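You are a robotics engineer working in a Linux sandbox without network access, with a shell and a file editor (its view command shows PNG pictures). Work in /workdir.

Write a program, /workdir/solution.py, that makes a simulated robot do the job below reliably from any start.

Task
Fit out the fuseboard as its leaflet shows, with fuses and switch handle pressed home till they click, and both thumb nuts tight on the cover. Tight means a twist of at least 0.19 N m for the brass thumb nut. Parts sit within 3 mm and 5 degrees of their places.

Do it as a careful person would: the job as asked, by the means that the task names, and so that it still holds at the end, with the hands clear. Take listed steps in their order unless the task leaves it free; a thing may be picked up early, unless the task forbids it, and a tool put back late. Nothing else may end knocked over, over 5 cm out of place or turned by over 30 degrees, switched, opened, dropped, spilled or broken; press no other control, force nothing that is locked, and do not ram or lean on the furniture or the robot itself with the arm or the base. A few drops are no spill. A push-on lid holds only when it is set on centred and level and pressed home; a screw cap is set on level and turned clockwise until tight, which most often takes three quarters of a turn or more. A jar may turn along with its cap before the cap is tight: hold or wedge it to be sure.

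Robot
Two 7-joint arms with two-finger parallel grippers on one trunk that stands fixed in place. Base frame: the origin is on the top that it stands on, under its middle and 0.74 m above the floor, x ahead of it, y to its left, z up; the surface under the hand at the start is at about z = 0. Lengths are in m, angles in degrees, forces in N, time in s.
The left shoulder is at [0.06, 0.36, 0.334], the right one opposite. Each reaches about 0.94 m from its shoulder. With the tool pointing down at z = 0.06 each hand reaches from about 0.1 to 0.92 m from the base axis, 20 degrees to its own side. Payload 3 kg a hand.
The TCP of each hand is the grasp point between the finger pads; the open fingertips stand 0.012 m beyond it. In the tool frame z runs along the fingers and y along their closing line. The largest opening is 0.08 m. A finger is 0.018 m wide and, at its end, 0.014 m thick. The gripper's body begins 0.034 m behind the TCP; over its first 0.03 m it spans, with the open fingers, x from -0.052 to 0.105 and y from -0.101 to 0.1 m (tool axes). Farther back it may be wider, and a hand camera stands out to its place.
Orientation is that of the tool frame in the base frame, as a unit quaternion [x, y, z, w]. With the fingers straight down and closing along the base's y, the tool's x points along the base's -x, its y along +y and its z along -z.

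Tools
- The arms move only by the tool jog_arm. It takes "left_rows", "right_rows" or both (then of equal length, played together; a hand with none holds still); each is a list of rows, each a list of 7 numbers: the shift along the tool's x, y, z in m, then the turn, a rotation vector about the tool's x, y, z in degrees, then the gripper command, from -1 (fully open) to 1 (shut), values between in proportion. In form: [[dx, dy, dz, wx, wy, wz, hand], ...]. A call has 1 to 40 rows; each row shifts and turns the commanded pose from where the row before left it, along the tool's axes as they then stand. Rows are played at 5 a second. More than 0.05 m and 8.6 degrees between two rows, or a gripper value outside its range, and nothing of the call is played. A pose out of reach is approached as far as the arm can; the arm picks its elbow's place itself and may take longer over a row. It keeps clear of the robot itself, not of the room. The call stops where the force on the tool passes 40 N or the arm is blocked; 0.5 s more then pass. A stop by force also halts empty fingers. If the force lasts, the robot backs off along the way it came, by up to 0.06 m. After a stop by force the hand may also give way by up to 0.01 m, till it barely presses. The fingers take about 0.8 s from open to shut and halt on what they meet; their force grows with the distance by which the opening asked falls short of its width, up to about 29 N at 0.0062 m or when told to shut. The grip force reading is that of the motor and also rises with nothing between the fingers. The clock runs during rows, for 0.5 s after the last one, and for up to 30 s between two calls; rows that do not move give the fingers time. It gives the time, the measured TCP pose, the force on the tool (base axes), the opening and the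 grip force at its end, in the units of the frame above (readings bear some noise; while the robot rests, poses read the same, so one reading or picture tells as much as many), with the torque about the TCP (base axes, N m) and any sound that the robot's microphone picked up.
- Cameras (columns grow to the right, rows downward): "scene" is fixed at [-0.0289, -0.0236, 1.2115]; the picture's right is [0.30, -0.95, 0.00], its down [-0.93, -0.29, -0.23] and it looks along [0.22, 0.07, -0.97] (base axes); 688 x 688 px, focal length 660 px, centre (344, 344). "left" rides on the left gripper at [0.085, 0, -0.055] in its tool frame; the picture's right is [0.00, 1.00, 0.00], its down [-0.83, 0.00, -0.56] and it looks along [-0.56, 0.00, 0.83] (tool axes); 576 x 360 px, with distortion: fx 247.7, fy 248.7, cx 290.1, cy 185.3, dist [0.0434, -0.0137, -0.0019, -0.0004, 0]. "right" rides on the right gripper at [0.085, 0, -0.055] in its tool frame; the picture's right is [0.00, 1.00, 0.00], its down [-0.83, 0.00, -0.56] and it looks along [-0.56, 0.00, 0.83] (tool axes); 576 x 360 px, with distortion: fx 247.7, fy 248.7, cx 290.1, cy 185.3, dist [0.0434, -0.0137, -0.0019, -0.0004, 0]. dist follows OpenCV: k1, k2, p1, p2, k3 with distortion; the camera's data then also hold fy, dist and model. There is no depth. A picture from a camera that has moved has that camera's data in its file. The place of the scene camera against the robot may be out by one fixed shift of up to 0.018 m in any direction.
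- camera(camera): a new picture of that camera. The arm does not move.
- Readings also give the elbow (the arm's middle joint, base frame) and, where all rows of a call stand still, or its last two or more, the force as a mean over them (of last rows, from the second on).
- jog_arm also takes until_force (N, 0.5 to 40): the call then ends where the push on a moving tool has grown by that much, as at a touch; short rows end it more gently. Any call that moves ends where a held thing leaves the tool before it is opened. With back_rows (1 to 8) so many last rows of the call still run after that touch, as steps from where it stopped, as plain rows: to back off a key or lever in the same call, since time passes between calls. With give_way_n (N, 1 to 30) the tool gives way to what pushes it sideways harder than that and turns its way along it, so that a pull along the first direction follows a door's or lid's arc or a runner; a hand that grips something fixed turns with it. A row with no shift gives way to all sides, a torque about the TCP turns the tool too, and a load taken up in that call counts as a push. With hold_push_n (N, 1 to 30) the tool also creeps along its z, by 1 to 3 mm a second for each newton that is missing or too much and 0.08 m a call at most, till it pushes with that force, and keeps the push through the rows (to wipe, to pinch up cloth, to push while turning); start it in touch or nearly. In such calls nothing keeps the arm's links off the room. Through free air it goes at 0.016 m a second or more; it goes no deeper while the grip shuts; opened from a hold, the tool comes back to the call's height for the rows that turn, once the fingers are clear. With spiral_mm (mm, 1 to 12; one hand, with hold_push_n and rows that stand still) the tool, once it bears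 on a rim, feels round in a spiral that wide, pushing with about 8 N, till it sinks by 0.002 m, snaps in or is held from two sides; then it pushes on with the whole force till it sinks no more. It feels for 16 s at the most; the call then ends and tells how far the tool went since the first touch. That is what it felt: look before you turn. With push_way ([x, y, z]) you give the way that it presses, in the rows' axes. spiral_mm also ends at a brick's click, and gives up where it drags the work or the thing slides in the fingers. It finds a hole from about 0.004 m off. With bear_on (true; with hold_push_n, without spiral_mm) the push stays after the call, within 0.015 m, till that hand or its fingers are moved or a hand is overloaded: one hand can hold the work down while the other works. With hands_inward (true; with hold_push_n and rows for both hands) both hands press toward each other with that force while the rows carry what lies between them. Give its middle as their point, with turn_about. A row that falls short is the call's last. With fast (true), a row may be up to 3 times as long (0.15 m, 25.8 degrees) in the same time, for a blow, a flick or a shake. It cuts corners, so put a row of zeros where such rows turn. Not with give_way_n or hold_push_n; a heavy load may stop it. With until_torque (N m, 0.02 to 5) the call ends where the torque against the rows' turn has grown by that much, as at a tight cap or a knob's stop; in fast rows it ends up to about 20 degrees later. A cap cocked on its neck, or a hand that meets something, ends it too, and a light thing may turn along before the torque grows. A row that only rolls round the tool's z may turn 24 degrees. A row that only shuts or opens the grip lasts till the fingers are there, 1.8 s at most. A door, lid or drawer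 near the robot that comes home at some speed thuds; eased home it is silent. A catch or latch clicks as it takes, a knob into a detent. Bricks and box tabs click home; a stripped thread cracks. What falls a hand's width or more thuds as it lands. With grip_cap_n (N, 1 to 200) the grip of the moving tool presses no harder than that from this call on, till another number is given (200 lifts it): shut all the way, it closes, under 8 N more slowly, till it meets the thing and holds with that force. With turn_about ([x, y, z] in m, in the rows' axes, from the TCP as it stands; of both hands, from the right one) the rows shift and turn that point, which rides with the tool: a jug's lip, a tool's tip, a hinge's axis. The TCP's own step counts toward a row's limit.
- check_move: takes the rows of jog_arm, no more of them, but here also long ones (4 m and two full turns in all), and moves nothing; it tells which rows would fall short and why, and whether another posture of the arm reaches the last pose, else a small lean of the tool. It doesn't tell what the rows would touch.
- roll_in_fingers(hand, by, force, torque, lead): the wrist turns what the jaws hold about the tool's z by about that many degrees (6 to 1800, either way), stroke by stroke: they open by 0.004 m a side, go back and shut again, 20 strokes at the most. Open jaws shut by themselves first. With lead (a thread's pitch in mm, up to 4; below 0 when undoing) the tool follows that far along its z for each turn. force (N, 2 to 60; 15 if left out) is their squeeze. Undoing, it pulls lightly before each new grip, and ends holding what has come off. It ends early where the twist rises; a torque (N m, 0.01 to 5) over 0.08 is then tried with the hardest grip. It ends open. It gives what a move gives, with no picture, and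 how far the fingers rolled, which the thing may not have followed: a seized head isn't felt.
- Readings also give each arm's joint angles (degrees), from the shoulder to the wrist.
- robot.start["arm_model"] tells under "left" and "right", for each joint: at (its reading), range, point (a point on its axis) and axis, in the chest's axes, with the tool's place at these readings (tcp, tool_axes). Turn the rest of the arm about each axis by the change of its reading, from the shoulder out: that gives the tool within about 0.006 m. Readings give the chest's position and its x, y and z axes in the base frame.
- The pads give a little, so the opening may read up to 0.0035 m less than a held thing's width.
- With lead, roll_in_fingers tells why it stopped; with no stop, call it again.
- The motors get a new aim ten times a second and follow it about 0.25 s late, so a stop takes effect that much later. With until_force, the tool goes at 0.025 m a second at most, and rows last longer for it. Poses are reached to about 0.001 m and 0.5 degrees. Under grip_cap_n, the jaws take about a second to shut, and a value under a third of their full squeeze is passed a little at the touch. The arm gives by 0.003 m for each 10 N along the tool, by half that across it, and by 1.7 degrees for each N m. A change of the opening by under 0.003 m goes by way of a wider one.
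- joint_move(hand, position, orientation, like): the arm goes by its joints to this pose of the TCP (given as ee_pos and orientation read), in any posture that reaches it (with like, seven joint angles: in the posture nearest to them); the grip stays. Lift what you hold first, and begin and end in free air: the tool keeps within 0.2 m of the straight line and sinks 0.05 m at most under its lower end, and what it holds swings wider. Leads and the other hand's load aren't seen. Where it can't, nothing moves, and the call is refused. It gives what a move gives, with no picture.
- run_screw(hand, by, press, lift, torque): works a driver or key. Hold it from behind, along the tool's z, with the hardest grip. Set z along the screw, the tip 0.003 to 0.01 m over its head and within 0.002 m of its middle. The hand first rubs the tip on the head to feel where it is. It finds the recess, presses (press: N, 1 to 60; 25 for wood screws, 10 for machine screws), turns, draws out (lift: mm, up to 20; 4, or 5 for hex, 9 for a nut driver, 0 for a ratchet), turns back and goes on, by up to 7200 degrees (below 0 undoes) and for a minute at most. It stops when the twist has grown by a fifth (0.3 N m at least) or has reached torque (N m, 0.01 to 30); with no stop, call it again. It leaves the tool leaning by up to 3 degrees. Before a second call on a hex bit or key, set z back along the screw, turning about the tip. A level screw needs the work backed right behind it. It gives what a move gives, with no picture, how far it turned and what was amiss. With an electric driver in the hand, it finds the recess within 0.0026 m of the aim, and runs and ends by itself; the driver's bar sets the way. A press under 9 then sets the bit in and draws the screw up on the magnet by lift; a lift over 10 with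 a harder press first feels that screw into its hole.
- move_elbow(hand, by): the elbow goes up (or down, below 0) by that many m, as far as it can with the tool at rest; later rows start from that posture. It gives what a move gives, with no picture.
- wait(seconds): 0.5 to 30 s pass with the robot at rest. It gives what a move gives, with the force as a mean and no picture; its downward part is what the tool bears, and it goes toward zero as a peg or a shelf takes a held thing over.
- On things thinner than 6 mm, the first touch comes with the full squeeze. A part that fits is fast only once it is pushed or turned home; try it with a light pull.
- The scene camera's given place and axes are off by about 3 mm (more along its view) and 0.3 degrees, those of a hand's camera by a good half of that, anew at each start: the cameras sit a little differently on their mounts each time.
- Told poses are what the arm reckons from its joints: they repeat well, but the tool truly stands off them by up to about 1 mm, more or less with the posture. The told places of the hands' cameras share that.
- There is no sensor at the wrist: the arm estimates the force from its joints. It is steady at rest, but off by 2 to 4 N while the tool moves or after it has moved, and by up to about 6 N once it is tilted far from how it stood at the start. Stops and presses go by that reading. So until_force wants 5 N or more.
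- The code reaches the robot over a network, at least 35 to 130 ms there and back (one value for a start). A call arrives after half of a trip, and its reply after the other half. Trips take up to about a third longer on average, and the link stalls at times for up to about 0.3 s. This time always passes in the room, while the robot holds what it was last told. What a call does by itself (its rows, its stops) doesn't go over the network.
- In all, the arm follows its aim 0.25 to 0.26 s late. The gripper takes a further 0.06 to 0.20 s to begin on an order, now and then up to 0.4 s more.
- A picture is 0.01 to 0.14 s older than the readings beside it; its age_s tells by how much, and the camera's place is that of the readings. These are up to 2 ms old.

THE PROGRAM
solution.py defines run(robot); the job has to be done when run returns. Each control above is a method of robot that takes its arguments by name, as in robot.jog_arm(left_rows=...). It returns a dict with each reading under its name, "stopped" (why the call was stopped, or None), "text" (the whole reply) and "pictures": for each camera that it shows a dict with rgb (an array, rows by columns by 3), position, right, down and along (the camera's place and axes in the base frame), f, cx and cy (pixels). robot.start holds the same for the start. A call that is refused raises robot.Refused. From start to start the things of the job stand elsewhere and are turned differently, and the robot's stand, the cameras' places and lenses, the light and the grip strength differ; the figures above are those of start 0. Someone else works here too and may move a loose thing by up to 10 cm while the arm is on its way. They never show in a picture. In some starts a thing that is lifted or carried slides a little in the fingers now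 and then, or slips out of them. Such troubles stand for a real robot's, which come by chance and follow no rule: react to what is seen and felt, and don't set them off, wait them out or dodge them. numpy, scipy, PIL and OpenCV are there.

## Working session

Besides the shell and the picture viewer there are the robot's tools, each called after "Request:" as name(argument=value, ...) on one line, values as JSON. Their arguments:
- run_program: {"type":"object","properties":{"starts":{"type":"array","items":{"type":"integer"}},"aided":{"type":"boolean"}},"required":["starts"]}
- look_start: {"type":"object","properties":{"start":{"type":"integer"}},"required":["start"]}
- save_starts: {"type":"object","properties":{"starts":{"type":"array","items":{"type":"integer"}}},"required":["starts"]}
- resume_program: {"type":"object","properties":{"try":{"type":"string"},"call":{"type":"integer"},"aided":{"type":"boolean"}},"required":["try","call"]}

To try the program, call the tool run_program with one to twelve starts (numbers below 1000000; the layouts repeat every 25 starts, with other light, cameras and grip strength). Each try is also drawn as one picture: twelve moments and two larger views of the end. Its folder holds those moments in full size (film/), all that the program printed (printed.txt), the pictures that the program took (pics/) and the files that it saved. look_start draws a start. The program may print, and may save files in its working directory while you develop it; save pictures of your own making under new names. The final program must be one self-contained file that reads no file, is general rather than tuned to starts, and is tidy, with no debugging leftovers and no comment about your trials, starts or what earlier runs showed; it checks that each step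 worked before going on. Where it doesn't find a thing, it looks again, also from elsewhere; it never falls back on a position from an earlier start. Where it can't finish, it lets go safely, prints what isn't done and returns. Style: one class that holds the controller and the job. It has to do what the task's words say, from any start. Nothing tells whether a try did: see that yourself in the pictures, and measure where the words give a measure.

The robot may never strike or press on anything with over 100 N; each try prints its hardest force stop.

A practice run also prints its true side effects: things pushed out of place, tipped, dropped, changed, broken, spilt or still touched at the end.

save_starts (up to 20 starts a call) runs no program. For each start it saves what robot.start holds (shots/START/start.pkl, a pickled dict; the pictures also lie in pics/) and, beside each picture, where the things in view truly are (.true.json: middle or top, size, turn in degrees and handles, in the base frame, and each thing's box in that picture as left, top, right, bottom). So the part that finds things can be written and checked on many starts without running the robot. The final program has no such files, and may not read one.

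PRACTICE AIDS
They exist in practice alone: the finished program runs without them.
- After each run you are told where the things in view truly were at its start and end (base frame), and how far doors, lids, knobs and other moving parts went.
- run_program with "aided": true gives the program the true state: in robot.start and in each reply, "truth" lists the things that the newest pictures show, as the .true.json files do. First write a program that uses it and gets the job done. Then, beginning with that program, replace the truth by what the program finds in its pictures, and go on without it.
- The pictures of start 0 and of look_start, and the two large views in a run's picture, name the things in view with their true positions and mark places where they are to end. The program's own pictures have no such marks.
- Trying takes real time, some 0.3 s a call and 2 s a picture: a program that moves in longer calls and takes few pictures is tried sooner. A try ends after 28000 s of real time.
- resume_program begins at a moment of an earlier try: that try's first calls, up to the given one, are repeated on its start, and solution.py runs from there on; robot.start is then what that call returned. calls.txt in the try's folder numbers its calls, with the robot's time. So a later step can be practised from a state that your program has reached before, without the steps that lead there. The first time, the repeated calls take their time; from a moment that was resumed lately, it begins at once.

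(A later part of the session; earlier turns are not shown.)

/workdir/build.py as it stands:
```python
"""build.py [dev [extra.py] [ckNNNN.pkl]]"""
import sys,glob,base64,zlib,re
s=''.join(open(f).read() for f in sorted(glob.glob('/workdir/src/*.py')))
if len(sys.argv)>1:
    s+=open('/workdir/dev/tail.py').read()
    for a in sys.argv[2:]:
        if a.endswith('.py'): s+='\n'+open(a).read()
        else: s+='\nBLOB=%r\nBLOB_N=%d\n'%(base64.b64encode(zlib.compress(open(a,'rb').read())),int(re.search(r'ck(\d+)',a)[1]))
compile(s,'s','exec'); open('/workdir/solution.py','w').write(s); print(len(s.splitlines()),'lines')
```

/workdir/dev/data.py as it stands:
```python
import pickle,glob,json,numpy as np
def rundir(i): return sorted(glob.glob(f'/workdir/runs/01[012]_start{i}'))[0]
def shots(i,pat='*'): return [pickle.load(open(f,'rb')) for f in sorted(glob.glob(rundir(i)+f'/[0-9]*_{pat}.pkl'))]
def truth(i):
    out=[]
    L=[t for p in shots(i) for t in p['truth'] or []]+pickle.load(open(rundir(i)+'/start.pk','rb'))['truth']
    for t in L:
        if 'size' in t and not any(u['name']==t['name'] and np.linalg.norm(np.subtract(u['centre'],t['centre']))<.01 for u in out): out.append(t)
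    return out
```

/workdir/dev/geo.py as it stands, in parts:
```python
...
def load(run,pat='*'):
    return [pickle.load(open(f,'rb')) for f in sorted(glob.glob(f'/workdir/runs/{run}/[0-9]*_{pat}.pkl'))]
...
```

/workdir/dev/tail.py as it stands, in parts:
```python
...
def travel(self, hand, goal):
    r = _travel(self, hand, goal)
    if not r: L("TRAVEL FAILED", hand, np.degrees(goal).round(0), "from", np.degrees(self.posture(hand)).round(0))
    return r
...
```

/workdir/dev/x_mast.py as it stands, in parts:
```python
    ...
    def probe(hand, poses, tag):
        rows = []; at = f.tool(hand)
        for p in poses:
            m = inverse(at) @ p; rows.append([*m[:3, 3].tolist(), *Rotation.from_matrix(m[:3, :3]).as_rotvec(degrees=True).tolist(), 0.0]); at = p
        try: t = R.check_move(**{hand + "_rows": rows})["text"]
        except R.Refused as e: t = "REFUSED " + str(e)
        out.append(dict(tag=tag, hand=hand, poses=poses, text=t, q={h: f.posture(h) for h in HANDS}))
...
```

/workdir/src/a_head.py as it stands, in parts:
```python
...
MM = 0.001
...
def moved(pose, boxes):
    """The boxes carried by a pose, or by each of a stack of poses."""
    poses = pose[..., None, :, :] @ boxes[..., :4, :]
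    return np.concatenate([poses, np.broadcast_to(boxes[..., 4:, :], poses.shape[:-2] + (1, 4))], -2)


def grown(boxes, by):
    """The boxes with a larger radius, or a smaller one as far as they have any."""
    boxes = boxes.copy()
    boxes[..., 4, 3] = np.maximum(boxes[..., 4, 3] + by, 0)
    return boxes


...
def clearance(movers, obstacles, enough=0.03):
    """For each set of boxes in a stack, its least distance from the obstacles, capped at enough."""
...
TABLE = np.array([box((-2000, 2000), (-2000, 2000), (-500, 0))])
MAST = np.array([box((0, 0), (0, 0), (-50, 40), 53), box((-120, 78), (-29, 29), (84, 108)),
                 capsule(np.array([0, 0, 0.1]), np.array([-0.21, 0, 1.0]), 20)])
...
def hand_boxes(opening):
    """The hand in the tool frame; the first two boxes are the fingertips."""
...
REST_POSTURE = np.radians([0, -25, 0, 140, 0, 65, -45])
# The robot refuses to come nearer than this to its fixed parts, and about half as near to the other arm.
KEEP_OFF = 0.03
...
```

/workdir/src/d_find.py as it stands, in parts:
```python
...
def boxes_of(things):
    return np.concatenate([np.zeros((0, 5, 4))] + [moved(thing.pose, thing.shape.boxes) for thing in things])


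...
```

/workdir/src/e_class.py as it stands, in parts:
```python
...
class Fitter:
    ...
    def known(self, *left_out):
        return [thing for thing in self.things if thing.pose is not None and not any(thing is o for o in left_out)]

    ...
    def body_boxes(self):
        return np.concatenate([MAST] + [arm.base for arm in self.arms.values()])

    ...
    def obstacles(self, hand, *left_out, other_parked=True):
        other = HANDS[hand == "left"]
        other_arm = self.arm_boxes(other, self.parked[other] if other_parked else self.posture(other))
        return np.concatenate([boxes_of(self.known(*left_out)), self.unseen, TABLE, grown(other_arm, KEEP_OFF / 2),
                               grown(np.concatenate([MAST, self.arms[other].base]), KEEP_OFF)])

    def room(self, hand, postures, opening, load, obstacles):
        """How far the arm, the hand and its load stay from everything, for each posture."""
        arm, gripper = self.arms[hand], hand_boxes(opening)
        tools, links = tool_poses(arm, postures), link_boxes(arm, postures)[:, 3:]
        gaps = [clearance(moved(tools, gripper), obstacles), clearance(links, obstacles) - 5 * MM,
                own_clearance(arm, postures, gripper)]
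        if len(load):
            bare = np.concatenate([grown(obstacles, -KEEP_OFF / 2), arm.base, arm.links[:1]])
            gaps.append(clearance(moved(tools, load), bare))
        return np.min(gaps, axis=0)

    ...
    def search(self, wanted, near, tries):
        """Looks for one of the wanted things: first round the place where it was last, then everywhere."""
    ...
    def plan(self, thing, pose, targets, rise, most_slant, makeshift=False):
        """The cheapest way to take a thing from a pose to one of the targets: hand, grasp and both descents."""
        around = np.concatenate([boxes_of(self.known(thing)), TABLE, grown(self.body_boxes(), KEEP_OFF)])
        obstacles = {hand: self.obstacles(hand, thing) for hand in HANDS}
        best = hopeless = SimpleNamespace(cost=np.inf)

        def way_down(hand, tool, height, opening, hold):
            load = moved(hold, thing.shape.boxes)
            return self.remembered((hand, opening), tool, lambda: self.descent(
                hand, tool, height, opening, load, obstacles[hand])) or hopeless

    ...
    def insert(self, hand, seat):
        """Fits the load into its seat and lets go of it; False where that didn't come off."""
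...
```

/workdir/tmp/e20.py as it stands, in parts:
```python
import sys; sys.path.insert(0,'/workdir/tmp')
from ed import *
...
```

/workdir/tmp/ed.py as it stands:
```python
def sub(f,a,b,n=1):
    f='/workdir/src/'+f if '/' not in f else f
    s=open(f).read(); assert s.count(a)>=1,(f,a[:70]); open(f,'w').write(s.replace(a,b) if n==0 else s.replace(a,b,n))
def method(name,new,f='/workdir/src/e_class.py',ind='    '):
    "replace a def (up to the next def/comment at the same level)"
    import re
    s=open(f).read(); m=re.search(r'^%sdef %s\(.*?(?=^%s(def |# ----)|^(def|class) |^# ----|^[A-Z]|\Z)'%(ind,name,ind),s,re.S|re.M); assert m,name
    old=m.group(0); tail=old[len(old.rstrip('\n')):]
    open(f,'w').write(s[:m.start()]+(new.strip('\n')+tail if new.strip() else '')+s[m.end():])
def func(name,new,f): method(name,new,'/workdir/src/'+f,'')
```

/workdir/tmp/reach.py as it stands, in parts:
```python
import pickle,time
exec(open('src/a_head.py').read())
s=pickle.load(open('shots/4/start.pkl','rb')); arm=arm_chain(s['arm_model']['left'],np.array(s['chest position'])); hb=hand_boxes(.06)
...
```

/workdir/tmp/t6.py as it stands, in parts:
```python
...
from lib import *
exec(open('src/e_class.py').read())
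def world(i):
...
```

```bash
cd /workdir; export OMP_NUM_THREADS=1 OPENBLAS_NUM_THREADS=1; cat > tmp/w1.py <<'EOF'
import sys; sys.path.insert(0,'dev')
from lib import *
out,arms=pickle.load(open('runs/020_start20/probe.pkl','rb'))
print(out[0]['text'][:600])
for o in out:
    m=re.search(r'row (\d+): ([^;]*);',o['text'])
    if not m: print(o['tag'],o['text'][:60]); continue
    k=int(m[1])-1; p=o['poses'][max(k-1,0)]
    hb=moved(p,hand_boxes(.04)); g=[[clearance(hb[None,[j]],MAST[[i]],.2)[0] for j in range(len(hb))] for i in range(3)]
    print(o['tag'],'x %.3f'%p[0,3],m[2][:30],(np.min(g,1)*1e3).round(0),np.argmin(g,1))
EOF
python tmp/w1.py
```

```text
left hand would fall short: row 18, 19, 20, 21, 22, 23, 24, 25, 26, 27, 28, 29, 30, 31, 32, 33, 34, 35 (row 18: the arm would meet the robot's body; short by 0.01 m and 0.0 degrees; no clear posture reaches the last pose from here)
('x', 0, 0.012, 0) x 0.140 the arm would meet the robot's [ -5. -28.  12.] [8 7 8]
('x', 0, 0.012, -0.04) x 0.125 the arm would meet the robot's [-9. -3. 15.] [8 8 8]
('x', 0, 0.012, 0.08) x 0.072 the arm would meet the robot's [ -5. -37.  10.] [ 5  5 10]
('x', 0, 0.06, 0) x 0.125 the arm would meet the robot's [21. -0.  1.] [8 8 8]
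('x', 0, 0.06, -0.04) x 0.065 the arm would meet the robot's [  4. -14.   6.] [0 4 8]
('x', 0, 0.06, 0.08) x 0.042 the arm would meet the robot's [ -0. -14.  -9.] [ 3  4 10]
('x', 0, 0.185, 0) x 0.095 the arm would meet the robot's [107.  65.   0.] [0 0 8]
('x', 0, 0.185, -0.04) x 0.012 the arm would meet the robot's [80. 65. -9.] [ 0  0 10]
('x', 0, 0.185, 0.08) x 0.012 the arm would meet the robot's [88. 67. -9.] [ 1  1 10]
('tilt', 0, 0.012, 0) x 0.080 the arm would meet the robot's [ 12. -20.   1.] [8 7 8]
('tilt', 0, 0.06, 0) x 0.065 the arm would meet the robot's [  2. -13.  -3.] [0 4 8]
('x', -90, 0.012, 0) x 0.147 the arm would meet the robot's [ -5. -33.  25.] [4 5 5]
('x', -90, 0.012, -0.04) x 0.140 the arm would meet the robot's [ -7. -20.  21.] [4 5 5]
('x', -90, 0.012, 0.08) x 0.035 the arm would meet the robot's [-16.  -1.  -5.] [ 6  6 10]
('x', -90, 0.06, 0) x 0.125 the arm would meet the robot's [  8. -14.   4.] [4 4 4]
('x', -90, 0.06, -0.04) x 0.080 the arm would meet the robot's [ -2. -11. -11.] [3 4 5]
('x', -90, 0.06, 0.08) every row is in reach
('x', -90, 0.185, 0) x 0.095 the arm would meet the robot's [93. 65.  2.] [1 1 4]
('x', -90, 0.185, -0.04) x 0.027 the arm would meet the robot's [ 84.  65. -23.] [ 1  0 10]
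('x', -90, 0.185, 0.08) every row is in reach
('tilt', -90, 0.012, 0) x 0.102 the arm would meet the robot's [  8. -33.  12.] [4 4 4]
('tilt', -90, 0.06, 0) x 0.080 the arm would meet the robot's [ -4. -29.   0.] [1 3 4]
('x', 180, 0.012, 0) x 0.087 the arm would meet the robot's [-14. -22.  10.] [ 6  5 10]
('x', 180, 0.012, -0.04) x 0.080 the arm would meet the robot's [-13. -29.   2.] [ 6  5 10]
('x', 180, 0.012, 0.08) x 0.072 the arm would meet the robot's [ -5. -37.  -5.] [ 5  5 10]
('x', 180, 0.06, 0) x 0.072 the arm would meet the robot's [ 14. -14.   1.] [0 4 6]
('x', 180, 0.06, -0.04) x 0.065 the arm would meet the robot's [  4. -14.  -1.] [ 1  4 10]
('x', 180, 0.06, 0.08) x 0.042 the arm would meet the robot's [ -0. -14. -16.] [ 2  4 10]
('x', 180, 0.185, 0) x 0.042 the arm would meet the robot's [86. 65.  0.] [0 0 6]
('x', 180, 0.185, -0.04) x 0.012 the arm would meet the robot's [ 80.  65. -24.] [ 1  1 10]
('x', 180, 0.185, 0.08) x 0.012 the arm would meet the robot's [ 88.  67. -16.] [ 0  0 10]
('tilt', 180, 0.012, 0) x 0.057 the arm would meet the robot's [ -5. -32.  22.] [0 6 6]
('tilt', 180, 0.06, 0) x 0.057 the arm would meet the robot's [ -5. -18.  19.] [0 4 6]
('x', 90, 0.012, 0) x 0.147 the arm would meet the robot's [ -5. -33.  25.] [4 5 5]
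('x', 90, 0.012, -0.04) x 0.140 the arm would meet the robot's [ -7. -20.  21.] [4 5 5]
('x', 90, 0.012, 0.08) x 0.102 the arm would meet the robot's [ 3. 10. 27.] [ 5  8 10]
('x', 90, 0.06, 0) x 0.125 the arm would meet the robot's [  8. -14.   4.] [4 4 4]
('x', 90, 0.06, -0.04) x 0.125 joint 1, 2 at its end (1 is at [ 12. -11.  10.] [4 4 5]
('x', 90, 0.06, 0.08) x 0.207 the arm would meet the robot's [83. 38. 99.] [4 5 5]
('x', 90, 0.185, 0) x 0.095 the arm would meet the robot's [93. 65.  2.] [0 0 4]
('x', 90, 0.185, -0.04) x 0.065 the arm would meet the robot's [ 87.  65. -11.] [0 0 5]
('x', 90, 0.185, 0.08) every row is in reach
('tilt', 90, 0.012, 0) x 0.102 the arm would meet the robot's [  8. -33.  12.] [4 4 4]
('tilt', 90, 0.06, 0) x 0.080 the arm would meet the robot's [ -4. -29.   0.] [0 2 4]
```

```bash
cd /workdir; export OMP_NUM_THREADS=1 OPENBLAS_NUM_THREADS=1; cat > tmp/e21.py <<'EOF'
import sys; sys.path.insert(0,'/workdir/tmp')
from ed import *
E='e_class.py'
sub(E,"""        return np.concatenate([boxes_of(self.known(*left_out)), self.unseen, TABLE, grown(other_arm, KEEP_OFF / 2),
                               grown(np.concatenate([MAST, self.arms[other].base]), KEEP_OFF)])""",
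"""        return np.concatenate([boxes_of(self.known(*left_out)), self.unseen, TABLE, grown(MAST, 3 * MM),
                               grown(other_arm, KEEP_OFF / 2), grown(self.arms[other].base, KEEP_OFF)])""")
sub(E,"bare = np.concatenate([grown(obstacles, -KEEP_OFF / 2), arm.base, arm.links[:1]])","bare = np.concatenate([grown(obstacles, -KEEP_OFF / 2), self.body_boxes(), arm.links[:1]])")
sub(E,"around = np.concatenate([boxes_of(self.known(thing)), TABLE, grown(self.body_boxes(), KEEP_OFF)])",
"""bases = [grown(arm.base, KEEP_OFF) for arm in self.arms.values()]
        around = np.concatenate([boxes_of(self.known(thing)), TABLE, grown(MAST, 3 * MM), *bases])""")
sub('a_head.py',"# The robot refuses to come nearer than this to its fixed parts,","# The robot refuses to come nearer than this to an arm's base,")
EOF
python tmp/e21.py; (python tmp/t6.py 1 20 0 3 6 7 8 10 11 > tmp/pa.txt 2>&1 &  python tmp/t6.py 12 13 15 16 18 22 23 24 > tmp/pb.txt 2>&1; wait); cat tmp/pa.txt tmp/pb.txt
```

```text
 1 r10 [b sh (0.14,-0.02) l0: l0>0 w27 to (0.40,-0.30) l0] l0 r0 l0 [w sh (0.50,-0.09) l0: l0>0 w27 to (0.43,-0.35) l0] l0 l0 r0 r0 r0 l0 r0 [y ca (0.16,0.26) l97: r0>0 w41!4 to (0.42,0.37) l97] [y ca (0.42,0.37) l97: r33>64 w41!7 to (0.50,0.35) l0] l0 l0 l0 l10 l0 41s/11
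20 r10!4 [b sh (0.10,-0.04) l0: l40>40 w27!5 to (0.10,-0.12) l0] l0 l0 l10 [w sh (0.21,-0.30) l0: l10>10 w52 skew24!5 to (0.42,-0.28) l0] l0 l0 r0 r0 r0 r20 [w ca (0.10,0.08) l0: r10>10 w18 to (0.40,0.25) l0] r0 l0 r10 l10 l10 l10 54s/18
 0 r0 l10 r0 r10 l0!4 r0 [r ca (0.21,0.39) l0: r28>28 w18 to (0.43,0.00) l0] r0 r0 l10 r10 l10 r0 l0 l0 r0 r0 24s/5
 3 r10!4 l0 l0 [g sh (0.21,-0.31) l0: l10>10 w27 to (0.43,-0.20) l0] l0 r0 r10 r0 r20 r0 l10 l0 r10 l10 r0 r0 l0 22s/4
 6 r20 r0 l10 l10 r0 r0 r0 r10 l10 [g ca (0.19,0.41) l0: l48>48 w18!5 to (0.20,-0.02) l0] l10 l0 l0 l0 l0 r0 r0 24s/6
 7 l10 l20 l28!7 l0 r0 l0 r0 [b ca (0.18,-0.01) l0: l0>0 w18 to (0.43,-0.30) l0] l0 l0 r0 r28!4 r0 l0 r0 r0 l0 19s/3
 8 r0 r10 l28 l0 l0 r0 [r ca (0.12,0.48) l0: l48>48 w18 skew24!7 to (0.38,-0.18) l0] r0 r0 l10 [g ca (0.08,0.56) l0: l33>33 w18!4 to (0.38,-0.17) l0] l0 l0 [y ca (0.17,0.43) l0: l48>48 w41!5 to (0.38,-0.17) l0] l0 l0 l0 r10 r0 60s/22
10 l10 l0 r0 l0 l0 l0 l10 r0 l0 r0 l0 l10!4 q5=-155 l0 l10 r0 l0 13s/3
11 r10 r20!4 l0 r10 l0 r10 [r ca (0.17,0.44) l0: l48>48 w41!5 to (0.62,0.25) l0] l0 l10 l0 r0 [w ca (0.13,0.20) l0: r0>0 w18 to (0.15,0.00) l0] r28 [y ca (0.19,0.31) l0: r20>20 w18 to (0.15,0.00) l0] l28 l0 l0 l0 l0 25s/3
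12 l10 l0 l20 r0 l10!4 r0 l10 [b ca (0.22,0.30) l0: r20>20 w18 to (0.55,0.33) l0] l0 r0 r0 r0 l10 r10 r0 r0 r0 20s/3
13 r0 [b sh (0.23,-0.32) l0: r48>48 w27 skew24!8 to (0.55,-0.38) l0] r0 r28 r10 l0 l0 l0 r0 l10 l20 [w ca (0.06,0.20) l0: r0>0 w18 to (0.43,-0.02) l0] l0 [y ca (0.21,0.45) l0: l40>40 w18!4 to (0.58,0.30) l0] l0 l0 r0 l10 l0 58s/21
15 l0 r0 r0 [g sh (0.25,-0.31) l0: l0>0 w27 to (0.53,-0.02) l0] l0 r28!4 r28!4 r0 r0 l10 l0 r10 l10 l0 l0 r10 r0 28s/9
16 l0 [b sh (0.16,-0.52) l0: r33>33 w27!5 to (0.50,-0.05) l0] l10 r0 r10 l0 l28!7 r20 l28!4 r0 r0 r0 r0 r10 r0 l10 r20 50s/16
18 r10 r0 l20 r10 r0 r10 l10 r0 l10 [g ca (0.13,0.47) l0: l52>52 w41!5 to (0.43,-0.20) l0] l0 [w ca (0.17,0.23) l0: r0>0 w18 to (0.43,-0.20) l0] r0 [y ca (0.20,0.40) l0: r40>40 w18!4 to (0.43,-0.20) l0] r0 r0 l0 l10 l0 36s/15
22 [r sh (0.17,-0.47) l0: r48>48 w27!6 to (0.43,-0.12) l0] l0 [b sh (0.39,-0.66) l0: r0>0 w52 to (0.43,-0.12) l0] l0 r28!6 r28!6 r20!4 l0 [r ca (0.08,0.07) l0: r20>20 w18 to (0.62,0.10) l0] l28!6 l0 l0 l0 r20!4 q5=147 r20 [o ha (0.53,-0.15) l0: r0>0 w28 to (0.58,0.13) l0] l0 l0 l0 r10 62s/16
23 l0 r10 l0 r10!5 q5=-153 l0 l0!4 l0 l10 r0 r0 r0 r0 r10 r0 l0 r28 35s/20
24 r0 r0 r10 r10 l0 l20!4 l0 l0 r0 r0 r0 l0 r28 r0 r10 l10 31s/10
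```

```bash
cd /workdir; python build.py dev
```

```text
1816 lines
```

Request:
run_program(starts=[0,1,20], aided=true)

```text
start 0: the program ran to its end; ended at 510 s after 257 calls; force stops 0; side effects: none; picture: runs/021_start0/film.png
truly, at the start (base frame, m): spare fuseboard middle [0.244, 0.091, 0.06], turned -121.0 degrees; red fuse shield middle [0.526, -0.385, 0.008], turned 70.0 degrees; blue fuse shield middle [0.308, -0.398, 0.008], turned 110.0 degrees; white fuse shield middle [0.144, -0.173, 0.008], turned 178.0 degrees; green fuse shield middle [0.336, -0.235, 0.008], turned -9.0 degrees; white fuse shield middle [0.452, 0.01, 0.008], turned 103.0 degrees; yellow fuse shield middle [0.496, -0.249, 0.008], turned -133.0 degrees; clear fuse cover middle [0.478, 0.371, 0.033], turned -103.0 degrees; red fuse carrier middle [0.213, 0.387, 0.02], turned 80.0 degrees; blue fuse carrier middle [0.552, 0.168, 0.02], turned -173.0 degrees; green fuse carrier middle [0.369, 0.379, 0.02], turned 172.0 degrees; white fuse carrier middle [0.285, 0.618, 0.02], turned -136.0 degrees; yellow fuse carrier middle [0.439, 0.189, 0.02], turned -150.0 degrees; main switch handle middle [0.222, -0.221, 0.012], turned 142.0 degrees; brass thumb nut middle [0.554, -0.02, 0.007], turned 96.0 degrees; brass thumb nut middle [0.438, -0.131, 0.007], turned -111.0 degrees
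truly, at the end (base frame, m): spare fuseboard middle [0.244, 0.091, 0.06], turned -121.0 degrees; red fuse shield middle [0.301, 0.185, 0.066], turned -122.0 degrees; blue fuse shield middle [0.285, 0.158, 0.066], turned -121.0 degrees; white fuse shield middle [0.234, 0.076, 0.066], turned -121.0 degrees; green fuse shield middle [0.251, 0.103, 0.066], turned -121.0 degrees; white fuse shield middle [0.268, 0.131, 0.066], turned 58.0 degrees; yellow fuse shield middle [0.218, 0.049, 0.066], turned -122.0 degrees; clear fuse cover middle [0.478, 0.371, 0.033], turned -103.0 degrees; red fuse carrier middle [0.517, -0.049, 0.02], turned 61.0 degrees; blue fuse carrier middle [0.552, 0.168, 0.02], turned -173.0 degrees; white fuse carrier middle [0.207, 0.604, 0.02], turned -74.0 degrees; green fuse carrier middle [0.369, 0.379, 0.02], turned 172.0 degrees; white fuse carrier middle [0.285, 0.618, 0.02], turned -136.0 degrees; yellow fuse carrier middle [0.439, 0.189, 0.02], turned -150.0 degrees; main switch handle middle [0.222, -0.221, 0.012], turned 142.0 degrees; brass thumb nut middle [0.554, -0.02, 0.007], turned 96.0 degrees
The red carrier slipped out of the fingers.
Stopped, because the red carrier can't be seated. Not done: [('carrier', 'red', np.float64(-110.0)), ('carrier', 'blue', np.float64(-78.0)), ('carrier', 'white', np.float64(-46.0)), ('carrier', 'green', np.float64(-14.0)), ('carrier', 'white', np.float64(18.0)), ('carrier', 'yellow', np.float64(50.0)), ('handle', 'orange', 130.0), ('cover', 'brown', np.float64(-30.0)), ('nut', 'brass', -140.0), ('nut', 'brass', 80.0)]
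calls 254 clock 509.6 cpu 271

start 1: the program ran to its end; ended at 1315 s after 716 calls; force stops 0; side effects: none; picture: runs/021_start1/film.png
truly, at the start (base frame, m): spare fuseboard middle [0.285, 0.0, 0.06], turned -90.0 degrees; red fuse shield middle [0.364, -0.428, 0.008], turned 132.0 degrees; white fuse shield middle [0.536, -0.351, 0.008], turned -178.0 degrees; green fuse shield middle [0.278, -0.329, 0.008], turned -156.0 degrees; white fuse shield middle [0.501, -0.084, 0.008], turned -58.0 degrees; yellow fuse shield middle [0.45, -0.157, 0.008], turned 155.0 degrees; clear fuse cover middle [0.449, 0.097, 0.033], turned -111.0 degrees; blue fuse carrier middle [0.483, 0.291, 0.02], turned -56.0 degrees; green fuse carrier middle [0.427, 0.478, 0.02], turned 79.0 degrees; white fuse carrier middle [0.361, 0.38, 0.02], turned -159.0 degrees; main switch handle middle [0.485, -0.221, 0.012], turned -166.0 degrees; brass thumb nut middle [0.276, -0.425, 0.007], turned 99.0 degrees; brass thumb nut middle [0.217, -0.241, 0.007], turned 166.0 degrees; fuseboard leaflet middle [0.644, 0.0, 0.133], turned -90.0 degrees
truly, at the end (base frame, m): spare fuseboard middle [0.285, 0.0, 0.06], turned -90.0 degrees; red fuse shield middle [0.284, 0.11, 0.066], turned 90.0 degrees; blue fuse shield middle [0.285, 0.078, 0.066], turned 90.0 degrees; white fuse shield middle [0.285, 0.046, 0.066], turned -90.0 degrees; green fuse shield middle [0.285, 0.014, 0.066], turned -90.0 degrees; white fuse shield middle [0.285, -0.018, 0.066], turned 90.0 degrees; yellow fuse shield middle [0.284, -0.049, 0.066], turned 90.0 degrees; clear fuse cover middle [0.285, 0.031, 0.091], turned -90.0 degrees; red fuse carrier middle [0.284, 0.11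, 0.083], turned -89.0 degrees; blue fuse carrier middle [0.285, 0.079, 0.083], turned -90.0 degrees; white fuse carrier middle [0.285, 0.046, 0.083], turned 91.0 degrees; green fuse carrier middle [0.284, 0.014, 0.083], turned 89.0 degrees; white fuse carrier middle [0.285, -0.018, 0.083], turned 90.0 degrees; yellow fuse carrier middle [0.285, -0.05, 0.083], turned 90.0 degrees; main switch handle middle [0.285, -0.13, 0.082], turned 90.0 degrees; brass thumb nut middle [0.285, -0.08, 0.115], turned 76.0 degrees
truly, parts that move: white pizza box lid flap turns from 90 (shut) to 0 (open) degrees: 0 at the start, 0 to 0 on the way, 0 at the end; white pizza box left lid wing turns from 90 (shut) to 0 (open) degrees: 0 at the start, 0 to 0 on the way, 0 at the end
calls 688 clock 1314.9 cpu 338

start 20: the program ran to its end; ended at 2092 s after 1277 calls; force stops 0; side effects: none; picture: runs/021_start20/film.png
truly, at the start (base frame, m): spare fuseboard middle [0.285, -0.05, 0.06], turned -90.0 degrees; red fuse shield middle [0.335, -0.469, 0.008], turned -76.0 degrees; blue fuse shield middle [0.095, -0.041, 0.008], turned 44.0 degrees; white fuse shield middle [0.209, -0.303, 0.008], turned -14.0 degrees; green fuse shield middle [0.316, -0.4, 0.008], turned -174.0 degrees; white fuse shield middle [0.442, -0.094, 0.008], turned -163.0 degrees; yellow fuse shield middle [0.477, -0.184, 0.008], turned -22.0 degrees; clear fuse cover middle [0.343, 0.468, 0.033], turned 178.0 degrees; red fuse carrier middle [0.423, 0.127, 0.02], turned -82.0 degrees; blue fuse carrier middle [0.42, -0.006, 0.02], turned -52.0 degrees; white fuse carrier middle [0.096, 0.08, 0.02], turned 128.0 degrees; green fuse carrier middle [0.027, 0.155, 0.02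], turned -21.0 degrees; white fuse carrier middle [0.406, 0.258, 0.02], turned -59.0 degrees; yellow fuse carrier middle [0.457, 0.374, 0.02], turned 140.0 degrees; main switch handle middle [0.515, -0.378, 0.012], turned 96.0 degrees; brass thumb nut middle [0.4, -0.378, 0.007], turned 20.0 degrees
truly, at the end (base frame, m): spare fuseboard middle [0.285, -0.05, 0.06], turned -90.0 degrees; red fuse shield middle [0.284, 0.06, 0.066], turned -90.0 degrees; blue fuse shield middle [0.285, 0.029, 0.066], turned 90.0 degrees; white fuse shield middle [0.285, -0.068, 0.066], turned 90.0 degrees; green fuse shield middle [0.285, -0.036, 0.066], turned 90.0 degrees; white fuse shield middle [0.285, -0.005, 0.066], turned -90.0 degrees; yellow fuse shield middle [0.285, -0.1, 0.066], turned -90.0 degrees; clear fuse cover middle [0.343, 0.468, 0.033], turned 178.0 degrees; red fuse carrier middle [0.285, 0.06, 0.083], turned -90.0 degrees; blue fuse carrier middle [0.285, 0.029, 0.083], turned -89.0 degrees; white fuse carrier middle [0.285, -0.004, 0.083], turned -89.0 degrees; green fuse carrier middle [0.285, -0.036, 0.083], turned 91.0 degrees; white fuse carrier middle [0.423, 0.23, 0.011], turned 121.0 degrees; yellow fuse carrier middle [0.457, 0.374, 0.02], turned 140.0 degrees; main switch handle middle [0.515, -0.378, 0.012], turned 96.0 degrees; brass thumb nut middle [0.4, -0.378, 0.007], turned 19.0 degrees
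The green shield slipped out of the fingers.
Stopped, because the white carrier can't be seated. Not done: [('carrier', 'white', np.float64(18.0)), ('carrier', 'yellow', np.float64(50.0)), ('handle', 'orange', 130.0), ('cover', 'brown', np.float64(-30.0)), ('nut', 'brass', -140.0), ('nut', 'brass', 80.0)]
calls 1267 clock 2091.9 cpu 414
```

```bash
cd /workdir; for s in 0 1 20; do python dev/sum.py 021_start$s | cut -c1-900; done
```

```text
#37 t82 shield red -110: r0 h.85 b.59 h.66 b.41 b.55 s.66
#62 t145 shield blue -78: l10 REFUSED#67 NOTRAVEL#67 fetch-FAIL#67 l20 h.54 b.69 h.67 b.56 b.69 s.85
#90 t187 shield white -46: r0 h.71 b.70 h.82 b.67 b.64 s.99
#116 t221 shield green -14: l10 h.86 b.79 h.90 b.71 b.68 s.85
#142 t256 shield white 18: l10 REFUSED#144 NOTRAVEL#144 fetch-FAIL#144 l0 REFUSED#146 NOTRAVEL#146 fetch-FAIL#146 l20 h.90 b.77 h.93 b.75 b.67 s.64
#170 t299 shield yellow 50: r0 h.81 b.67 h.63 b.56 b.62 s.78
#196 t334 carrier red -110: r28DETOUR SET_DOWN#208 h.68 h.64 r0 STOP#230( stopped in row 5 (right hand): the held) fetch-FAIL#230 SEARCH#230 NEW#239(red carrier) plan_next_move-FAIL#239 SEARCH#239 LOST#247(brown cover) NEW#247(red carrier) plan_next_move-FAIL#247 SEARCH#247 NEW#252(red carrier) plan_next_move-FAIL#252
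#254 t510

#36 t80 shield red -110: l20 REFUSED#38 NOTRAVEL#38 fetch-FAIL#38 r10 h.72 b.69 h.89 b.69 b.63 s.88
#63 t150 shield blue -78: l0DETOUR LOST#72(white carrier) SET_DOWN#77 h.85 h.87 l0 h.75 b.55 h.79 b.52 b.53 s.87
#111 t221 shield white -46: r0 h.81 b.72 h.87 b.67 b.66 s.98
#136 t257 shield green -14: l0 h.69 b.68 h.76 b.65 b.56 s.87
#162 t294 shield white 18: l0DETOUR SET_DOWN#173 h.83 h.86 l0 h.75 b.66 h.83 b.54 b.53 s.96
#207 t353 shield yellow 50: l0 h.74 b.62 h.80 b.55 b.54 s.83
#230 t380 carrier red -110: r0 NEW#237(white carrier) h.49 b.76 h.50 b.78 sp <snap> b.73 s.56
#257 t426 carrier blue -78: r0 h.75 b.76 h.76 b.79 sp <snap> b.76 s.60
#284 t461 carrier white -46: r0 h.88 b.78 h.90 b.78 sp <snap> b.76 s.60
#309 t499 carrier green -14: l0 h.61 b.66 h.59 b.68 sp <snap> b.61 s.63
#335 t538 carrier white 18: r0 h.40 b.72 h.37 b.70 sp <snap> b.71 s.66
#363 t582 carrier yellow 50: r10DETOUR REFUSED#365 NOTRAVEL#365 fetch-FAIL#365 r20DETOUR SET_DOWN#377 h.48 h.48 r33DETOUR SET_DOWN#400 h.78 h.70 l0 h.41 b.61 h.57 b.72 sp <snap> b.55 s.75
#439 t701 handle orange 130: l0 h.67 b.56 h.73 b.49 <snap> b.51 s.89
#462 t726 cover brown -30: l0 h.16 b.39 h.13 b.44 b.64 s.74
#485 t754 nut brass -140: l0 REFUSED#487 NOTRAVEL#487 fetch-FAIL#487 l0 REFUSED#489 NOTRAVEL#489 fetch-FAIL#489 l0 REFUSED#491 NOTRAVEL#491 fetch-FAIL#491 l0 REFUSED#493 NOTRAVEL#493 fetch-FAIL#493 l0 REFUSED#495 NOTRAVEL#495 fetch-FAIL#495 l0 REFUSED#497 NOTRAVEL#497 fetch-FAIL#497 l10 REFUSED#499 NOTRAVEL#499 fetch-FAIL#499 l10 REFUSED#501 NOTRAVEL#501 fetch-FAIL#501 l10 h.63 b.36 h.75 b.41 b.37 s.76 TIGHTEN r108 b.62 T0.26
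#571 t973 nut brass 80: l10 REFUSED#576 NOTRAVEL#576 fetch-FAIL#576 l10 REFUSED#577 NOTRAVEL#577 fetch-FAIL#577 l10 REFUSED#578 NOTRAVEL#578 fetch-FAIL#578 l10 REFUSED#579 NOTRAVEL#579 fetch-FAIL#579 l10 REFUSED#580 NOTRAVEL#580 fetch-FAIL#580 l10 REFUSED#581 NOTRAVEL#581 fetch-FAIL#581 l10 REFUSED#582 NOTRAVEL#582 fetch-FAIL#582 l10 REFUSED#583 NOTRAVEL#583 fetch-FAIL#583 l10 REFUSED#584 NOTRAVEL#584 fetch-FAIL#584 l10 REFUSED#585 NOTRAVEL#585 fetch-FAIL#585 l10 REFUSED#586 NOTRAVEL#586 fetch-FAIL#586 l10 REFUSED#587 NOTRAVEL#587 fetch-FAIL#587 l10 REFUSED#588 NOTRAVEL#588 fetch-FAIL#588 l10 REFUSED#589 NOTRAVEL#589 fetch-FAIL#589 l10 REFUSED#590 NOTRAVEL#590 fetch-FAIL#590 l20 REFUSED#591 NOTRAVEL#591 fetch-FAIL#591 l20 REFUSED#592 NOTRAVEL#592 fetch-FAIL#592 l20 REFUSED#593 NOTRAVEL#593 fetch-FAIL#593 l20 h.85 b.39 h.87 b.32 b.40 s.00 NOTSEATED#615 insert-FAIL#616 SEARCH#616 NEW#625(b
#688 t1315

#37 t81 shield red -110: r10 REFUSED#50 NOTRAVEL#50 way_to-FAIL#50 insert-FAIL#50 way_to-FAIL#50 insert-FAIL#50 PUT_ASIDE#50 SET_DOWN#50 h.92 h.93 r0 h.71 b.68 h.81 b.63 b.56 s.88
#86 t175 shield blue -78: l40DETOUR SET_DOWN#100 h0.34 h.00 l0 h.78 b.54 h.84 b.49 b.49 s.88
#135 t242 shield white -46: l0 h.81 b.61 h.89 b.60 b.53 s.96
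#158 t269 shield green -14: l10 REFUSED#160 NOTRAVEL#160 fetch-FAIL#160 l10 REFUSED#162 NOTRAVEL#162 fetch-FAIL#162 l20 REFUSED#164 NOTRAVEL#164 fetch-FAIL#164 r20 STOP#177( stopped in row 6 (right hand): the held) fetch-FAIL#177 SEARCH#177 NEW#182(green shield) r56DETOUR SET_DOWN#193 h.51 h.47 l0 h.78 b.62 h.78 b.52 b.53 s.88
#231 t377 shield white 18: l10DETOUR REFUSED#233 NOTRAVEL#233 fetch-FAIL#233 l10DETOUR REFUSED#235 NOTRAVEL#235 fetch-FAIL#235 l0DETOUR REFUSED#237 NOTRAVEL#237 fetch-FAIL#237 l20DETOUR REFUSED#239 NOTRAVEL#239 fetch-FAIL#239 l28DETOUR REFUSED#242 NOTRAVEL#242 fetch-FAIL#242 l28DETOUR SET_DOWN#255 REFUSED#255 NOTRAVEL#255 way_to-FAIL#255 set_down-FAIL#255 PUT_ASIDE#255 SET_DOWN#255 h.45 h.40 l0 h.84 b.61 h.89 b.53 b.50 s.95
#290 t562 shield yellow 50: l0 h.82 b.57 h.85 b.52 b.51 s.82
#314 t590 carrier red -110: r0 LOST#323(white carrier) h.90 b.71 h.92 b.75 sp <snap> b.68 s.50
#343 t630 carrier blue -78: r0 h.81 b.71 h.83 b.76 sp <snap> b.68 s.58
#367 t662 carrier white -46: plan_next_move-FAIL#367 SEARCH#367 NEW#372(white carrier) NEW#372(white carrier) l1 LOST#379(white carrier) fetch-FAIL#380 r10DETOUR SET_DOWN#394 h.87 h.86 r0 fetch-FAIL#413 r0 NEW#417(white carrier) fetch-FAIL#418 r0DETOUR SET_DOWN#429 h.97 h.98 r0 h.88 b.73 h.85 b.76 sp <snap> b.67 s.63
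#464 t822 carrier green -14: r20 h.86 b.67 h.86 b.70 sp <snap> b.69 s.54
#489 t855 carrier white 18: r33DETOUR LOST#495(white carrier) fetch-FAIL#496 SEARCH#496 NEW#506(white carrier) r33DETOUR LOST#514(white carrier) fetch-FAIL#515 SEARCH#515 NEW#523(white carrier) l33DETOUR LOST#529(white carrier) fetch-FAIL#530 SEARCH#530 NEW#535(white carrier) l33DETOUR LOST#541(white carrier) fetch-FAIL#542 SEARCH#542 NEW#571(white carrier) r33DETOUR LOST#577(white carrier) fetch-FAIL#578 SEARCH#578 NEW#605(white carrier) r33DETOUR LOST#611(white carrier) fetch-FAIL#612 SEARCH#612 NEW#643(white carrier) r33DETOUR LOST#649(white carrier) fetch-FAIL#650 SEARCH#650 NEW#681(white carrier) r33DETOUR LOST#687(white carrier) fetch-FAIL#688 SEARCH#688 NEW#719(white carrier) r33DETOUR LOST#725(white carrier) fetch-FAIL#726 SEARCH#726 NEW#753(white carrier) r33DETOUR LOST#759(white carrier) fetch-FAIL#760 SEARCH#760 NEW#787(white carrier) r33DETOUR LOST#793(white carrier) fetch-FA
#1267 t2092
```

```bash
cd /workdir; grep -h -A1 "REFUSED" runs/021_start*/log.txt | sed 's/^ *//' | grep -v "^--" | paste - - | sed 's/REFUSED joint_move//; s/TRAVEL FAILED//' | cut -c1-200 | awk '!s[$0]++' | head -50
```

```text
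 it found no way there; nothing moved	 left [  70.   47.    3.   72.   -3.   51. -176.] from [  34.   23.    1.   95.   -2.   56. -144.]
 it found no way there; nothing moved	 left [  77.   12.    1.  126.   13.   45. -114.] from [ 50. -22.   9. 166.  -8.  42. -57.]
 it found no way there; nothing moved	 left [ 40.  14.  41. 128. -14.  42. -92.] from [ 50. -22.   9. 166.  -8.  42. -57.]
 it found no way there; nothing moved	 left [  75.   52.   -7.   68.   -4.   43. -154.] from [  66.  -25.   -0.  140.   -0.   65. -178.]
 it found no way there; nothing moved	 right [ 72.  22.   4. 112.  12.  45. -87.] from [ 55.  -9.   2. 154.   0.  35. -33.]
 it found no way there; nothing moved	 left [ 75.  22.  -0. 111.   0.  47. -75.] from [ 54. -16.   2. 154.   1.  42. -35.]
 it found no way there; nothing moved	 left [ 73.  22.   3. 111.  -1.  47. -59.] from [ 54. -16.   2. 154.   1.  42. -35.]
 it found no way there; nothing moved	 left [ 75.  22.  -0. 111.   0.  47. -15.] from [ 54. -16.   2. 154.   1.  42. -35.]
 it found no way there; nothing moved	 left [ 73.  22.   3. 111.  -1.  47. -89.] from [ 54. -16.   2. 154.   1.  42. -35.]
 it found no way there; nothing moved	 left [  75.   22.   -0.  111.    0.   47. -195.] from [ 54. -16.   2. 154.   1.  42. -35.]
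 it found no way there; nothing moved	 left [  40.   28.   38.  110.  -22.   50. -195.] from [ 54. -16.   2. 154.   1.  42. -35.]
 it found no way there; nothing moved	 left [ 80.  24.  -2. 107. -11.  52. -65.] from [ 54. -16.   2. 154.   1.  42. -35.]
 it found no way there; nothing moved	 left [ 78.  26.   1. 104. -10.  56. -51.] from [ 54. -16.   2. 154.   1.  42. -35.]
 it found no way there; nothing moved	 left [ 73.  52.   1.  63.   2.  55. -17.] from [ 35.  14.   0. 101.   1.  60. -24.]
 it found no way there; nothing moved	 left [ 74.  54.  -1.  60.   7.  58. -35.] from [ 35.  14.   0. 101.   1.  60. -24.]
 it found no way there; nothing moved	 left [77. 52. -3. 63.  3. 55. -2.] from [ 35.  14.   0. 101.   1.  60. -24.]
 it found no way there; nothing moved	 left [ 71.  56.   3.  56.   5.  62. -50.] from [ 35.  14.   0. 101.   1.  60. -24.]
 it found no way there; nothing moved	 left [76. 52. -1. 63. -2. 55. 16.] from [ 35.  14.   0. 101.   1.  60. -24.]
 it found no way there; nothing moved	 left [ 68.  60.   9.  49.   1.  67. -63.] from [ 35.  14.   0. 101.   1.  60. -24.]
 it found no way there; nothing moved	 left [  73.   52.    2.   63.    2.   55. -197.] from [ 35.  14.   0. 101.   1.  60. -24.]
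 it found no way there; nothing moved	 left [  77.   52.   -3.   64.    3.   55. -182.] from [ 35.  14.   0. 101.   1.  60. -24.]
 it found no way there; nothing moved	 left [  76.   52.   -1.   63.   -2.   55. -164.] from [ 35.  14.   0. 101.   1.  60. -24.]
 it found no way there; nothing moved	 left [  79.   57.   -5.   55.   -1.   60. -149.] from [ 35.  14.   0. 101.   1.  60. -24.]
 it found no way there; nothing moved	 left [  78.   59.   -3.   51.   -5.   64. -132.] from [ 35.  14.   0. 101.   1.  60. -24.]
 it found no way there; nothing moved	 left [  75.   62.    2.   44.  -12.   70. -115.] from [ 35.  14.   0. 101.   1.  60. -24.]
 it found no way there; nothing moved	 left [79. 57. -5. 55. -1. 60. 31.] from [ 35.  14.   0. 101.   1.  60. -24.]
 it found no way there; nothing moved	 left [77. 59. -3. 50. -5. 64. 48.] from [ 35.  14.   0. 101.   1.  60. -24.]
 it found no way there; nothing moved	 left [  49.   63.   47.   58.  -40.   64. -197.] from [ 35.  14.   0. 101.   1.  60. -24.]
 it found no way there; nothing moved	 left [ 70.  44.   4.  80.   5.  36. -20.] from [ 35.  14.   0. 101.   1.  60. -24.]
 it found no way there; nothing moved	 left [ 70.  46.   3.  77.  13.  41. -41.] from [ 35.  14.   0. 101.   1.  60. -24.]
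 it found no way there; nothing moved	 left [ 65.  49.   9.  71.  12.  48. -57.] from [ 35.  14.   0. 101.   1.  60. -24.]
 it found no way there; nothing moved	 right [112.  -3. -51. 149.   6.  25. -35.] from [  83.   17. -106.  146.   32.   50. -152.]
 it found no way there; nothing moved	 left [ 76.  59.  -4.  49.  -7.  71. -98.] from [ -9. -15.  70. 150.  23.  38. -49.]
 it found no way there; nothing moved	 left [76. 59. -4. 49. -7. 71. 82.] from [ -9. -15.  70. 150.  23.  38. -49.]
 it found no way there; nothing moved	 left [ 80.  58.  -8.  52. -14.  67. -94.] from [ -9. -15.  70. 150.  23.  38. -49.]
 it found no way there; nothing moved	 left [  73.   33.    1.   94.   12.   55. -103.] from [ -7.  -4.  67. 145.   6.  37. -34.]
 it found no way there; nothing moved	 left [ 73.  29.   1. 101.  12.  46. -73.] from [ -7.  -4.  67. 145.   6.  37. -34.]
 it found no way there; nothing moved	 left [ 74.  32.  -3.  96.   2.  53. -99.] from [ -7.  -4.  67. 145.   6.  37. -34.]
 it found no way there; nothing moved	 left [ 91.  26. -18. 111.  38.  34. 110.] from [ -7.  -4.  68. 145.   6.  37. -34.]
 it found no way there; nothing moved	 left [ 83.  23.  -8. 115.  49.  29.  98.] from [ -0. -25.   0. 140.   0.  65.  32.]
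 it found no way there; nothing moved	 left [ 77.  40. -12.  85. -25.  55. -81.] from [50. 57. 34. 60. -7. 88. 51.]
```

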